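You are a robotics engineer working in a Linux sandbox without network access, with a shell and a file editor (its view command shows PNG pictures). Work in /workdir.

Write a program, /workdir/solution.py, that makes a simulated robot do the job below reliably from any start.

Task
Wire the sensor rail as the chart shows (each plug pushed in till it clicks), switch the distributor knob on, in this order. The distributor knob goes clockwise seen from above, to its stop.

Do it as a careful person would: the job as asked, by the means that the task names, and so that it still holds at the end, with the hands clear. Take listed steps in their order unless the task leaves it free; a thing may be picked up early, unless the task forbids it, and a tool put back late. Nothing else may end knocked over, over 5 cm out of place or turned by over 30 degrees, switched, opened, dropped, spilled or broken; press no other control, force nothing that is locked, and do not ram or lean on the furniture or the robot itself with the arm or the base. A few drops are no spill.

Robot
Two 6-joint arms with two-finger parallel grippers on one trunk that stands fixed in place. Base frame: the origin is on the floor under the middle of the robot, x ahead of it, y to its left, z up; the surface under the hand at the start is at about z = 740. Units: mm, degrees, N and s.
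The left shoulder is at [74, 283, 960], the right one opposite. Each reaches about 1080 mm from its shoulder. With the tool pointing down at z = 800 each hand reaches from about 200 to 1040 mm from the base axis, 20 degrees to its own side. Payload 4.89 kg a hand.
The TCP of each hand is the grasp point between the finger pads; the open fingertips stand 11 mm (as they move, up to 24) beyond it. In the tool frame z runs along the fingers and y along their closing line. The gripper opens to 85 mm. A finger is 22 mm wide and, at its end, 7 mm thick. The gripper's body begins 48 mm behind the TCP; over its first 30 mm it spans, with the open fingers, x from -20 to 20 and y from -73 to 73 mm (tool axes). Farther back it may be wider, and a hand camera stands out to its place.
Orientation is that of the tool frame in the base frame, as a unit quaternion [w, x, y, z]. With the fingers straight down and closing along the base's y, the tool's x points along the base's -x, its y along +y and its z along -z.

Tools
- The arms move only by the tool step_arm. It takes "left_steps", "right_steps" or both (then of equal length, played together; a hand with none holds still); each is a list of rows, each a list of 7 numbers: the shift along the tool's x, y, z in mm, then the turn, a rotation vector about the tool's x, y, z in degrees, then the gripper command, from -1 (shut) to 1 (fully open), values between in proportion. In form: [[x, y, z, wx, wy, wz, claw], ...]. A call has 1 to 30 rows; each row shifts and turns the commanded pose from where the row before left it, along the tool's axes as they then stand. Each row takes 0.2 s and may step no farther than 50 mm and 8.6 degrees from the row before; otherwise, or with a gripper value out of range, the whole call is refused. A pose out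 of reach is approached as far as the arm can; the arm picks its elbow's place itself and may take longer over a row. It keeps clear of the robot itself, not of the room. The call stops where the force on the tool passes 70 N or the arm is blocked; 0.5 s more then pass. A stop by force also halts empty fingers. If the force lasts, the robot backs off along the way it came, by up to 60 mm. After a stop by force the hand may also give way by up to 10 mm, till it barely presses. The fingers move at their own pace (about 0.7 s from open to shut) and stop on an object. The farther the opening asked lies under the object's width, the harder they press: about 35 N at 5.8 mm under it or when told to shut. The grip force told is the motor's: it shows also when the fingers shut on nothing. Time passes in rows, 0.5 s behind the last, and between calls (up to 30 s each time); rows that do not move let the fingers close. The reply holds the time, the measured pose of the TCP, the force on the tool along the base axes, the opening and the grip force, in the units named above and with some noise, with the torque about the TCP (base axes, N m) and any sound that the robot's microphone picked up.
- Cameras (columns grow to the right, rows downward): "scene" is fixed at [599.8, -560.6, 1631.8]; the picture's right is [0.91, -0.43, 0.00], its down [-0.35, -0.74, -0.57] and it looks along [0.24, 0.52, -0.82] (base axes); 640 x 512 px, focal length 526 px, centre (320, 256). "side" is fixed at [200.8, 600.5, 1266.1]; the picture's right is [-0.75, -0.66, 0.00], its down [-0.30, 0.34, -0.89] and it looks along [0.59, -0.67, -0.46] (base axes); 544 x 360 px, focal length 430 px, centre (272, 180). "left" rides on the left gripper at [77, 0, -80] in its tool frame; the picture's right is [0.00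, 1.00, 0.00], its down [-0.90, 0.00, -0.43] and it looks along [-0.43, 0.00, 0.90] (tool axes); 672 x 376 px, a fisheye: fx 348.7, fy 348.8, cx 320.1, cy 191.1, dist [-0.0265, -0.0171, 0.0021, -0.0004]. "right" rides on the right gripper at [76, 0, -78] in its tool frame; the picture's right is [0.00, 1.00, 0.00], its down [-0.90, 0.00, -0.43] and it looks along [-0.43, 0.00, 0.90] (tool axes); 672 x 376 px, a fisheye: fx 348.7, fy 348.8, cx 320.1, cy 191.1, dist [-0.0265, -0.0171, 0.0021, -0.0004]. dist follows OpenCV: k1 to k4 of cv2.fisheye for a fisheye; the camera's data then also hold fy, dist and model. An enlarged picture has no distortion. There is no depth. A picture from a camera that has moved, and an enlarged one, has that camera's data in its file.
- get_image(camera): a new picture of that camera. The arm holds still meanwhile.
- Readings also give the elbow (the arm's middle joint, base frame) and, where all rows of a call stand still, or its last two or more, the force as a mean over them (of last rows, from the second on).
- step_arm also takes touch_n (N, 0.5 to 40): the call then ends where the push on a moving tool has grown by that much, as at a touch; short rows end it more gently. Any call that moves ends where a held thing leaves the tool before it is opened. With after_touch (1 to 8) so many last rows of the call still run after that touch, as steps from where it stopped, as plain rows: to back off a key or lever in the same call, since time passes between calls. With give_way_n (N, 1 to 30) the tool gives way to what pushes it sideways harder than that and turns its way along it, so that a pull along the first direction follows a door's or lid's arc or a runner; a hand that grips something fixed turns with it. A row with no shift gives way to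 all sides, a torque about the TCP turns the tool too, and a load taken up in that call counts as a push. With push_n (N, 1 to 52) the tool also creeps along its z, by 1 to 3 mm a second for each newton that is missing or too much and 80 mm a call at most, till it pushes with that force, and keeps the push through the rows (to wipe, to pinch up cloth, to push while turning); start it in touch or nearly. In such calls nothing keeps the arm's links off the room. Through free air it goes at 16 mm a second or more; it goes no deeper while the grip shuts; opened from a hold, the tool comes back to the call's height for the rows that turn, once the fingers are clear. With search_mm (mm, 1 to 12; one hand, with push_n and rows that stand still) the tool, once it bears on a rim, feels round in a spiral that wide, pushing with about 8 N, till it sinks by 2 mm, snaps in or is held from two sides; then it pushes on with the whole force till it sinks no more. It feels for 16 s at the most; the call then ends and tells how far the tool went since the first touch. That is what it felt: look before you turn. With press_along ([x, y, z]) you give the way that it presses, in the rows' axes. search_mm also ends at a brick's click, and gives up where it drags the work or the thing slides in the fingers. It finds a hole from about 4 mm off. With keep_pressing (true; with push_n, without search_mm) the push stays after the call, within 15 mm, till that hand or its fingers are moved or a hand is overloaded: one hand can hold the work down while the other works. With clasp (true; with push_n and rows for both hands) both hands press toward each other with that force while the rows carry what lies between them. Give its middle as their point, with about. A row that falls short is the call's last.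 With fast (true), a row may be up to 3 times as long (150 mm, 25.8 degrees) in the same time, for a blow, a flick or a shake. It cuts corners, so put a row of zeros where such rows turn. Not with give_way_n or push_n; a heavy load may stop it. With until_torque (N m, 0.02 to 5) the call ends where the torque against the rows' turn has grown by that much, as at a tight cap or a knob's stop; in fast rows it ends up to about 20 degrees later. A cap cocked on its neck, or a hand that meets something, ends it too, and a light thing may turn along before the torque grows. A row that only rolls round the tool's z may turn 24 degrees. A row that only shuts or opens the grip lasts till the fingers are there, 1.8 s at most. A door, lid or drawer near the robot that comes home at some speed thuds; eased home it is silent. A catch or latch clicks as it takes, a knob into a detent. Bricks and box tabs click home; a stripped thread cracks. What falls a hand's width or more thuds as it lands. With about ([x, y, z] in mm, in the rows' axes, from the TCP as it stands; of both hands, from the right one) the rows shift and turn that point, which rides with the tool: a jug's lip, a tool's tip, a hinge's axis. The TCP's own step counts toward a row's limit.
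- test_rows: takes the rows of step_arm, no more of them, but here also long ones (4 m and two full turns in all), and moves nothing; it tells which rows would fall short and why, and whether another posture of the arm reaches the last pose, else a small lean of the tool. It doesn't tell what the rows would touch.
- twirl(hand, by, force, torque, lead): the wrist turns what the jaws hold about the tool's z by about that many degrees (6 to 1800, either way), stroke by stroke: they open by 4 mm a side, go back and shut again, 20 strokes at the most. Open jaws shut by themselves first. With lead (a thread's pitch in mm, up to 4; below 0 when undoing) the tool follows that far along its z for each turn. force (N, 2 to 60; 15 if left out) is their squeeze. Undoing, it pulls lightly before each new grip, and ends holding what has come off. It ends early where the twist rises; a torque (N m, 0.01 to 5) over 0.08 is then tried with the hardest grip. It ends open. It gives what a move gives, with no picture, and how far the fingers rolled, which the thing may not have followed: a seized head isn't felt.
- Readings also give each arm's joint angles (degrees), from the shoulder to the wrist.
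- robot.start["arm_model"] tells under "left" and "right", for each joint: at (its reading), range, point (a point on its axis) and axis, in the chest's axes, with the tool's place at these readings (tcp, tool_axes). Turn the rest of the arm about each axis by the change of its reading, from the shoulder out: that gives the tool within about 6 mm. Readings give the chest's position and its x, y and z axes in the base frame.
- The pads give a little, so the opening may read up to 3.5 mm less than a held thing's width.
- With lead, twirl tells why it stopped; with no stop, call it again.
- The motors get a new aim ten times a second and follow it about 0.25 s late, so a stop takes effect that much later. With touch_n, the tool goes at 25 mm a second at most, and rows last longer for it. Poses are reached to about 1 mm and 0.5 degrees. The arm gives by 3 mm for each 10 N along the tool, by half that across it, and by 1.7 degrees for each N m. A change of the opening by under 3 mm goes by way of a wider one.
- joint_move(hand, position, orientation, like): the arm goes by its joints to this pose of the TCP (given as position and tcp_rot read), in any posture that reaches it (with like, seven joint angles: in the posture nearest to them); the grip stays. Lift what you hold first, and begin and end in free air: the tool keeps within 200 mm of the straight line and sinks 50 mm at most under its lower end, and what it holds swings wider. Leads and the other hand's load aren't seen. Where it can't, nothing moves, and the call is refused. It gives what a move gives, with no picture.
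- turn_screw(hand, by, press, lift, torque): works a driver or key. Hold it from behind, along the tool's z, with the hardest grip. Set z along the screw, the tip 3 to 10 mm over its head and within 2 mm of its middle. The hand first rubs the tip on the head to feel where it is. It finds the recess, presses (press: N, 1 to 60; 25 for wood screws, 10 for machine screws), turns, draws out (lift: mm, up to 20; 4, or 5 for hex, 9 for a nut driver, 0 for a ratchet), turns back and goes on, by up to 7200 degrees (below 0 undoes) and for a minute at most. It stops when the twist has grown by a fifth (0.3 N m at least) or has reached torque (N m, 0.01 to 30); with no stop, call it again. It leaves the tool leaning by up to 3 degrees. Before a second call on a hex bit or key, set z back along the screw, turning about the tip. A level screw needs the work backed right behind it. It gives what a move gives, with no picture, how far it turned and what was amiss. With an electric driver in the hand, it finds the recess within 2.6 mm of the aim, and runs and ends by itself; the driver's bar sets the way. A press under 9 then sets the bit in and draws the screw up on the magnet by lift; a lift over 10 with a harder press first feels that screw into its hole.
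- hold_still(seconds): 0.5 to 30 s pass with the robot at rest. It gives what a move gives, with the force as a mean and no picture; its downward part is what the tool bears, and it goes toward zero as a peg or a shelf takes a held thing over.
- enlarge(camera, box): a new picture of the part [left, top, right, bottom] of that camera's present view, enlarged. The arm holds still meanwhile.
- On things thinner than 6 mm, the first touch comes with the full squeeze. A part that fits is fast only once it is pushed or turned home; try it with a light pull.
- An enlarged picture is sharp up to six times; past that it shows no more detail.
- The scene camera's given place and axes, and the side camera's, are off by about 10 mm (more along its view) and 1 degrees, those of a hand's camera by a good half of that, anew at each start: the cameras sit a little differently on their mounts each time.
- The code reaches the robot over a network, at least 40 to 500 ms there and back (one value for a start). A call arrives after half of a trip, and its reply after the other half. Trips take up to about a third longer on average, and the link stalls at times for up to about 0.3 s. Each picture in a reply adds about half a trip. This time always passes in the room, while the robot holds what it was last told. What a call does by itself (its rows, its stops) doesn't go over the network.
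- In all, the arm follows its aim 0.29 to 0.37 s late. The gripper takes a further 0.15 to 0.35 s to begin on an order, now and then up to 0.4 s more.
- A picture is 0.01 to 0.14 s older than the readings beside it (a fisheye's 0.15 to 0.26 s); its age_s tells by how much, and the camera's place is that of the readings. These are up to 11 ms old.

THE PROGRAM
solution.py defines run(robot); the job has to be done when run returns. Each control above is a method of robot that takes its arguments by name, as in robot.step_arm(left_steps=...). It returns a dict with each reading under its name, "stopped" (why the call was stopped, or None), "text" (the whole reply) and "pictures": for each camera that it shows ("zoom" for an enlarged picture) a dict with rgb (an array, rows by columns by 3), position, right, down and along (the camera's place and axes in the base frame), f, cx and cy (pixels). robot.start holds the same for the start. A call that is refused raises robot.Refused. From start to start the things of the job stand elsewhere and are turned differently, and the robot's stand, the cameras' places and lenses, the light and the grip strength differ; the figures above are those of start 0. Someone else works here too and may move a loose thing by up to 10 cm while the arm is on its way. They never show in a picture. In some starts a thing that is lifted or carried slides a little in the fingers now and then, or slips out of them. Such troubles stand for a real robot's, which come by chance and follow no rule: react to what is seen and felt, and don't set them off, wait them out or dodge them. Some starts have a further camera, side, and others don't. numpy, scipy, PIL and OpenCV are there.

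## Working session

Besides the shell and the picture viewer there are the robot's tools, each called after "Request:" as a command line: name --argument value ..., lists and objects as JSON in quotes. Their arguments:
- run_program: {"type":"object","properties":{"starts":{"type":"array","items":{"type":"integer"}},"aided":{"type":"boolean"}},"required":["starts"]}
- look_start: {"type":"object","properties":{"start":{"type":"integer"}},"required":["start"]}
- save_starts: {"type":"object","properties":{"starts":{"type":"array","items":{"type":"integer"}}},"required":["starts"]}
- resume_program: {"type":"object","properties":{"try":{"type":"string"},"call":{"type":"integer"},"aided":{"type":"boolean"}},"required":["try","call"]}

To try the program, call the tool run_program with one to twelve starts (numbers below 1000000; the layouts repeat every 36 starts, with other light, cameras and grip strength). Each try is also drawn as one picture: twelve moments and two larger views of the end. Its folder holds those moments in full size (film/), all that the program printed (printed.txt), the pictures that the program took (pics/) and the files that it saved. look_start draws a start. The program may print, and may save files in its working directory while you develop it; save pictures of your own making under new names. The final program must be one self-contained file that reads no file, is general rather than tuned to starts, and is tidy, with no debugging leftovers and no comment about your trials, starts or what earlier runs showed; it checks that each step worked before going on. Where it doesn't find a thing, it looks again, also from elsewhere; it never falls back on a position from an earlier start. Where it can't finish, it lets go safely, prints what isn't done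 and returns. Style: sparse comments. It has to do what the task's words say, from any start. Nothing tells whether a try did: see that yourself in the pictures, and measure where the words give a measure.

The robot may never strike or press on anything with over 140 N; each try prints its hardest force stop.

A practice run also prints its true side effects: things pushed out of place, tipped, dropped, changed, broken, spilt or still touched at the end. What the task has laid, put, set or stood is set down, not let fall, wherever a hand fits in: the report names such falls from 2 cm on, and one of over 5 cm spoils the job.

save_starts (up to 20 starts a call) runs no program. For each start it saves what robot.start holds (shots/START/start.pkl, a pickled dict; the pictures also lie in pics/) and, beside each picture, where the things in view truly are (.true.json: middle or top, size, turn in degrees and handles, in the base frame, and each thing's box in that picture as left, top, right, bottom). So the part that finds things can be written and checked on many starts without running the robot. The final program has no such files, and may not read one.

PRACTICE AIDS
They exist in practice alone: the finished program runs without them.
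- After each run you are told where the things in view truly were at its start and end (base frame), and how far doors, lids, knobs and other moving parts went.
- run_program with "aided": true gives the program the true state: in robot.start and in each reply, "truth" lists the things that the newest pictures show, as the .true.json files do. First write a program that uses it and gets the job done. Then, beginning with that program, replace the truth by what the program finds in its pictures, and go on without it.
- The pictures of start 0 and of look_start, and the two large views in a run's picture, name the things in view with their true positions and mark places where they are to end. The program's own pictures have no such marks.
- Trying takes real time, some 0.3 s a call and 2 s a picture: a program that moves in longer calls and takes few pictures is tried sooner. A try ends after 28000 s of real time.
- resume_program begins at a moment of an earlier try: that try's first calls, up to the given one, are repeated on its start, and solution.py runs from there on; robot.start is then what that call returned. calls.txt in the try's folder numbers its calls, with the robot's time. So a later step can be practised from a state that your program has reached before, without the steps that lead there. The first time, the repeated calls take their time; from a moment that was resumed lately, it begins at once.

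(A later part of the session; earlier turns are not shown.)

View /workdir/v/a.png

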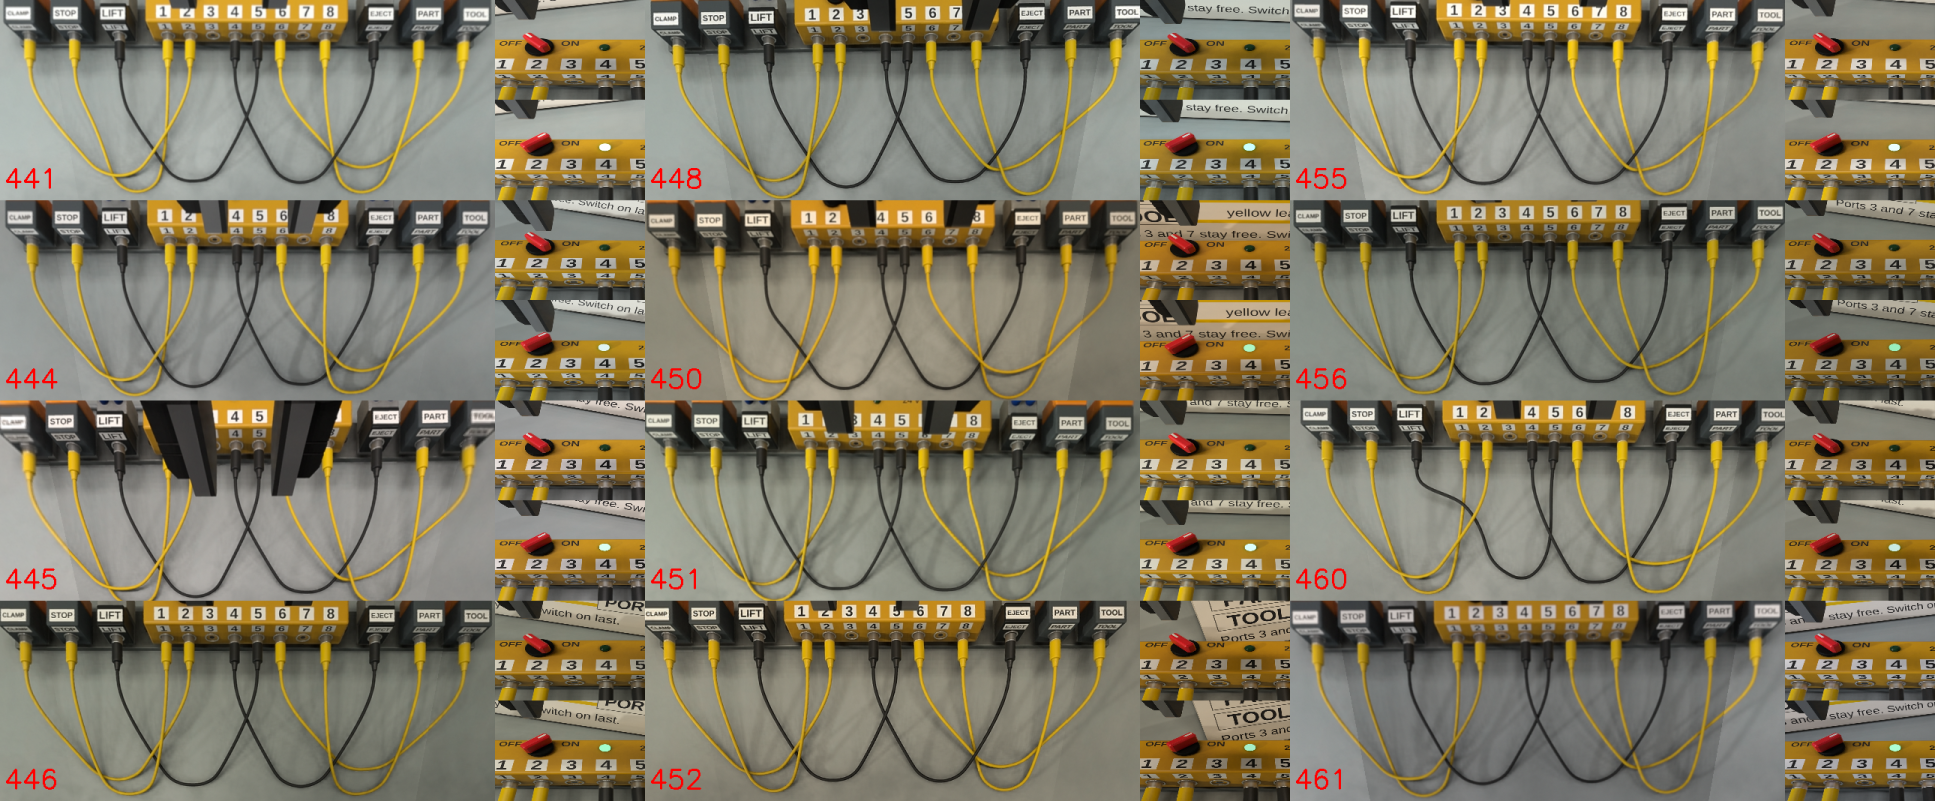

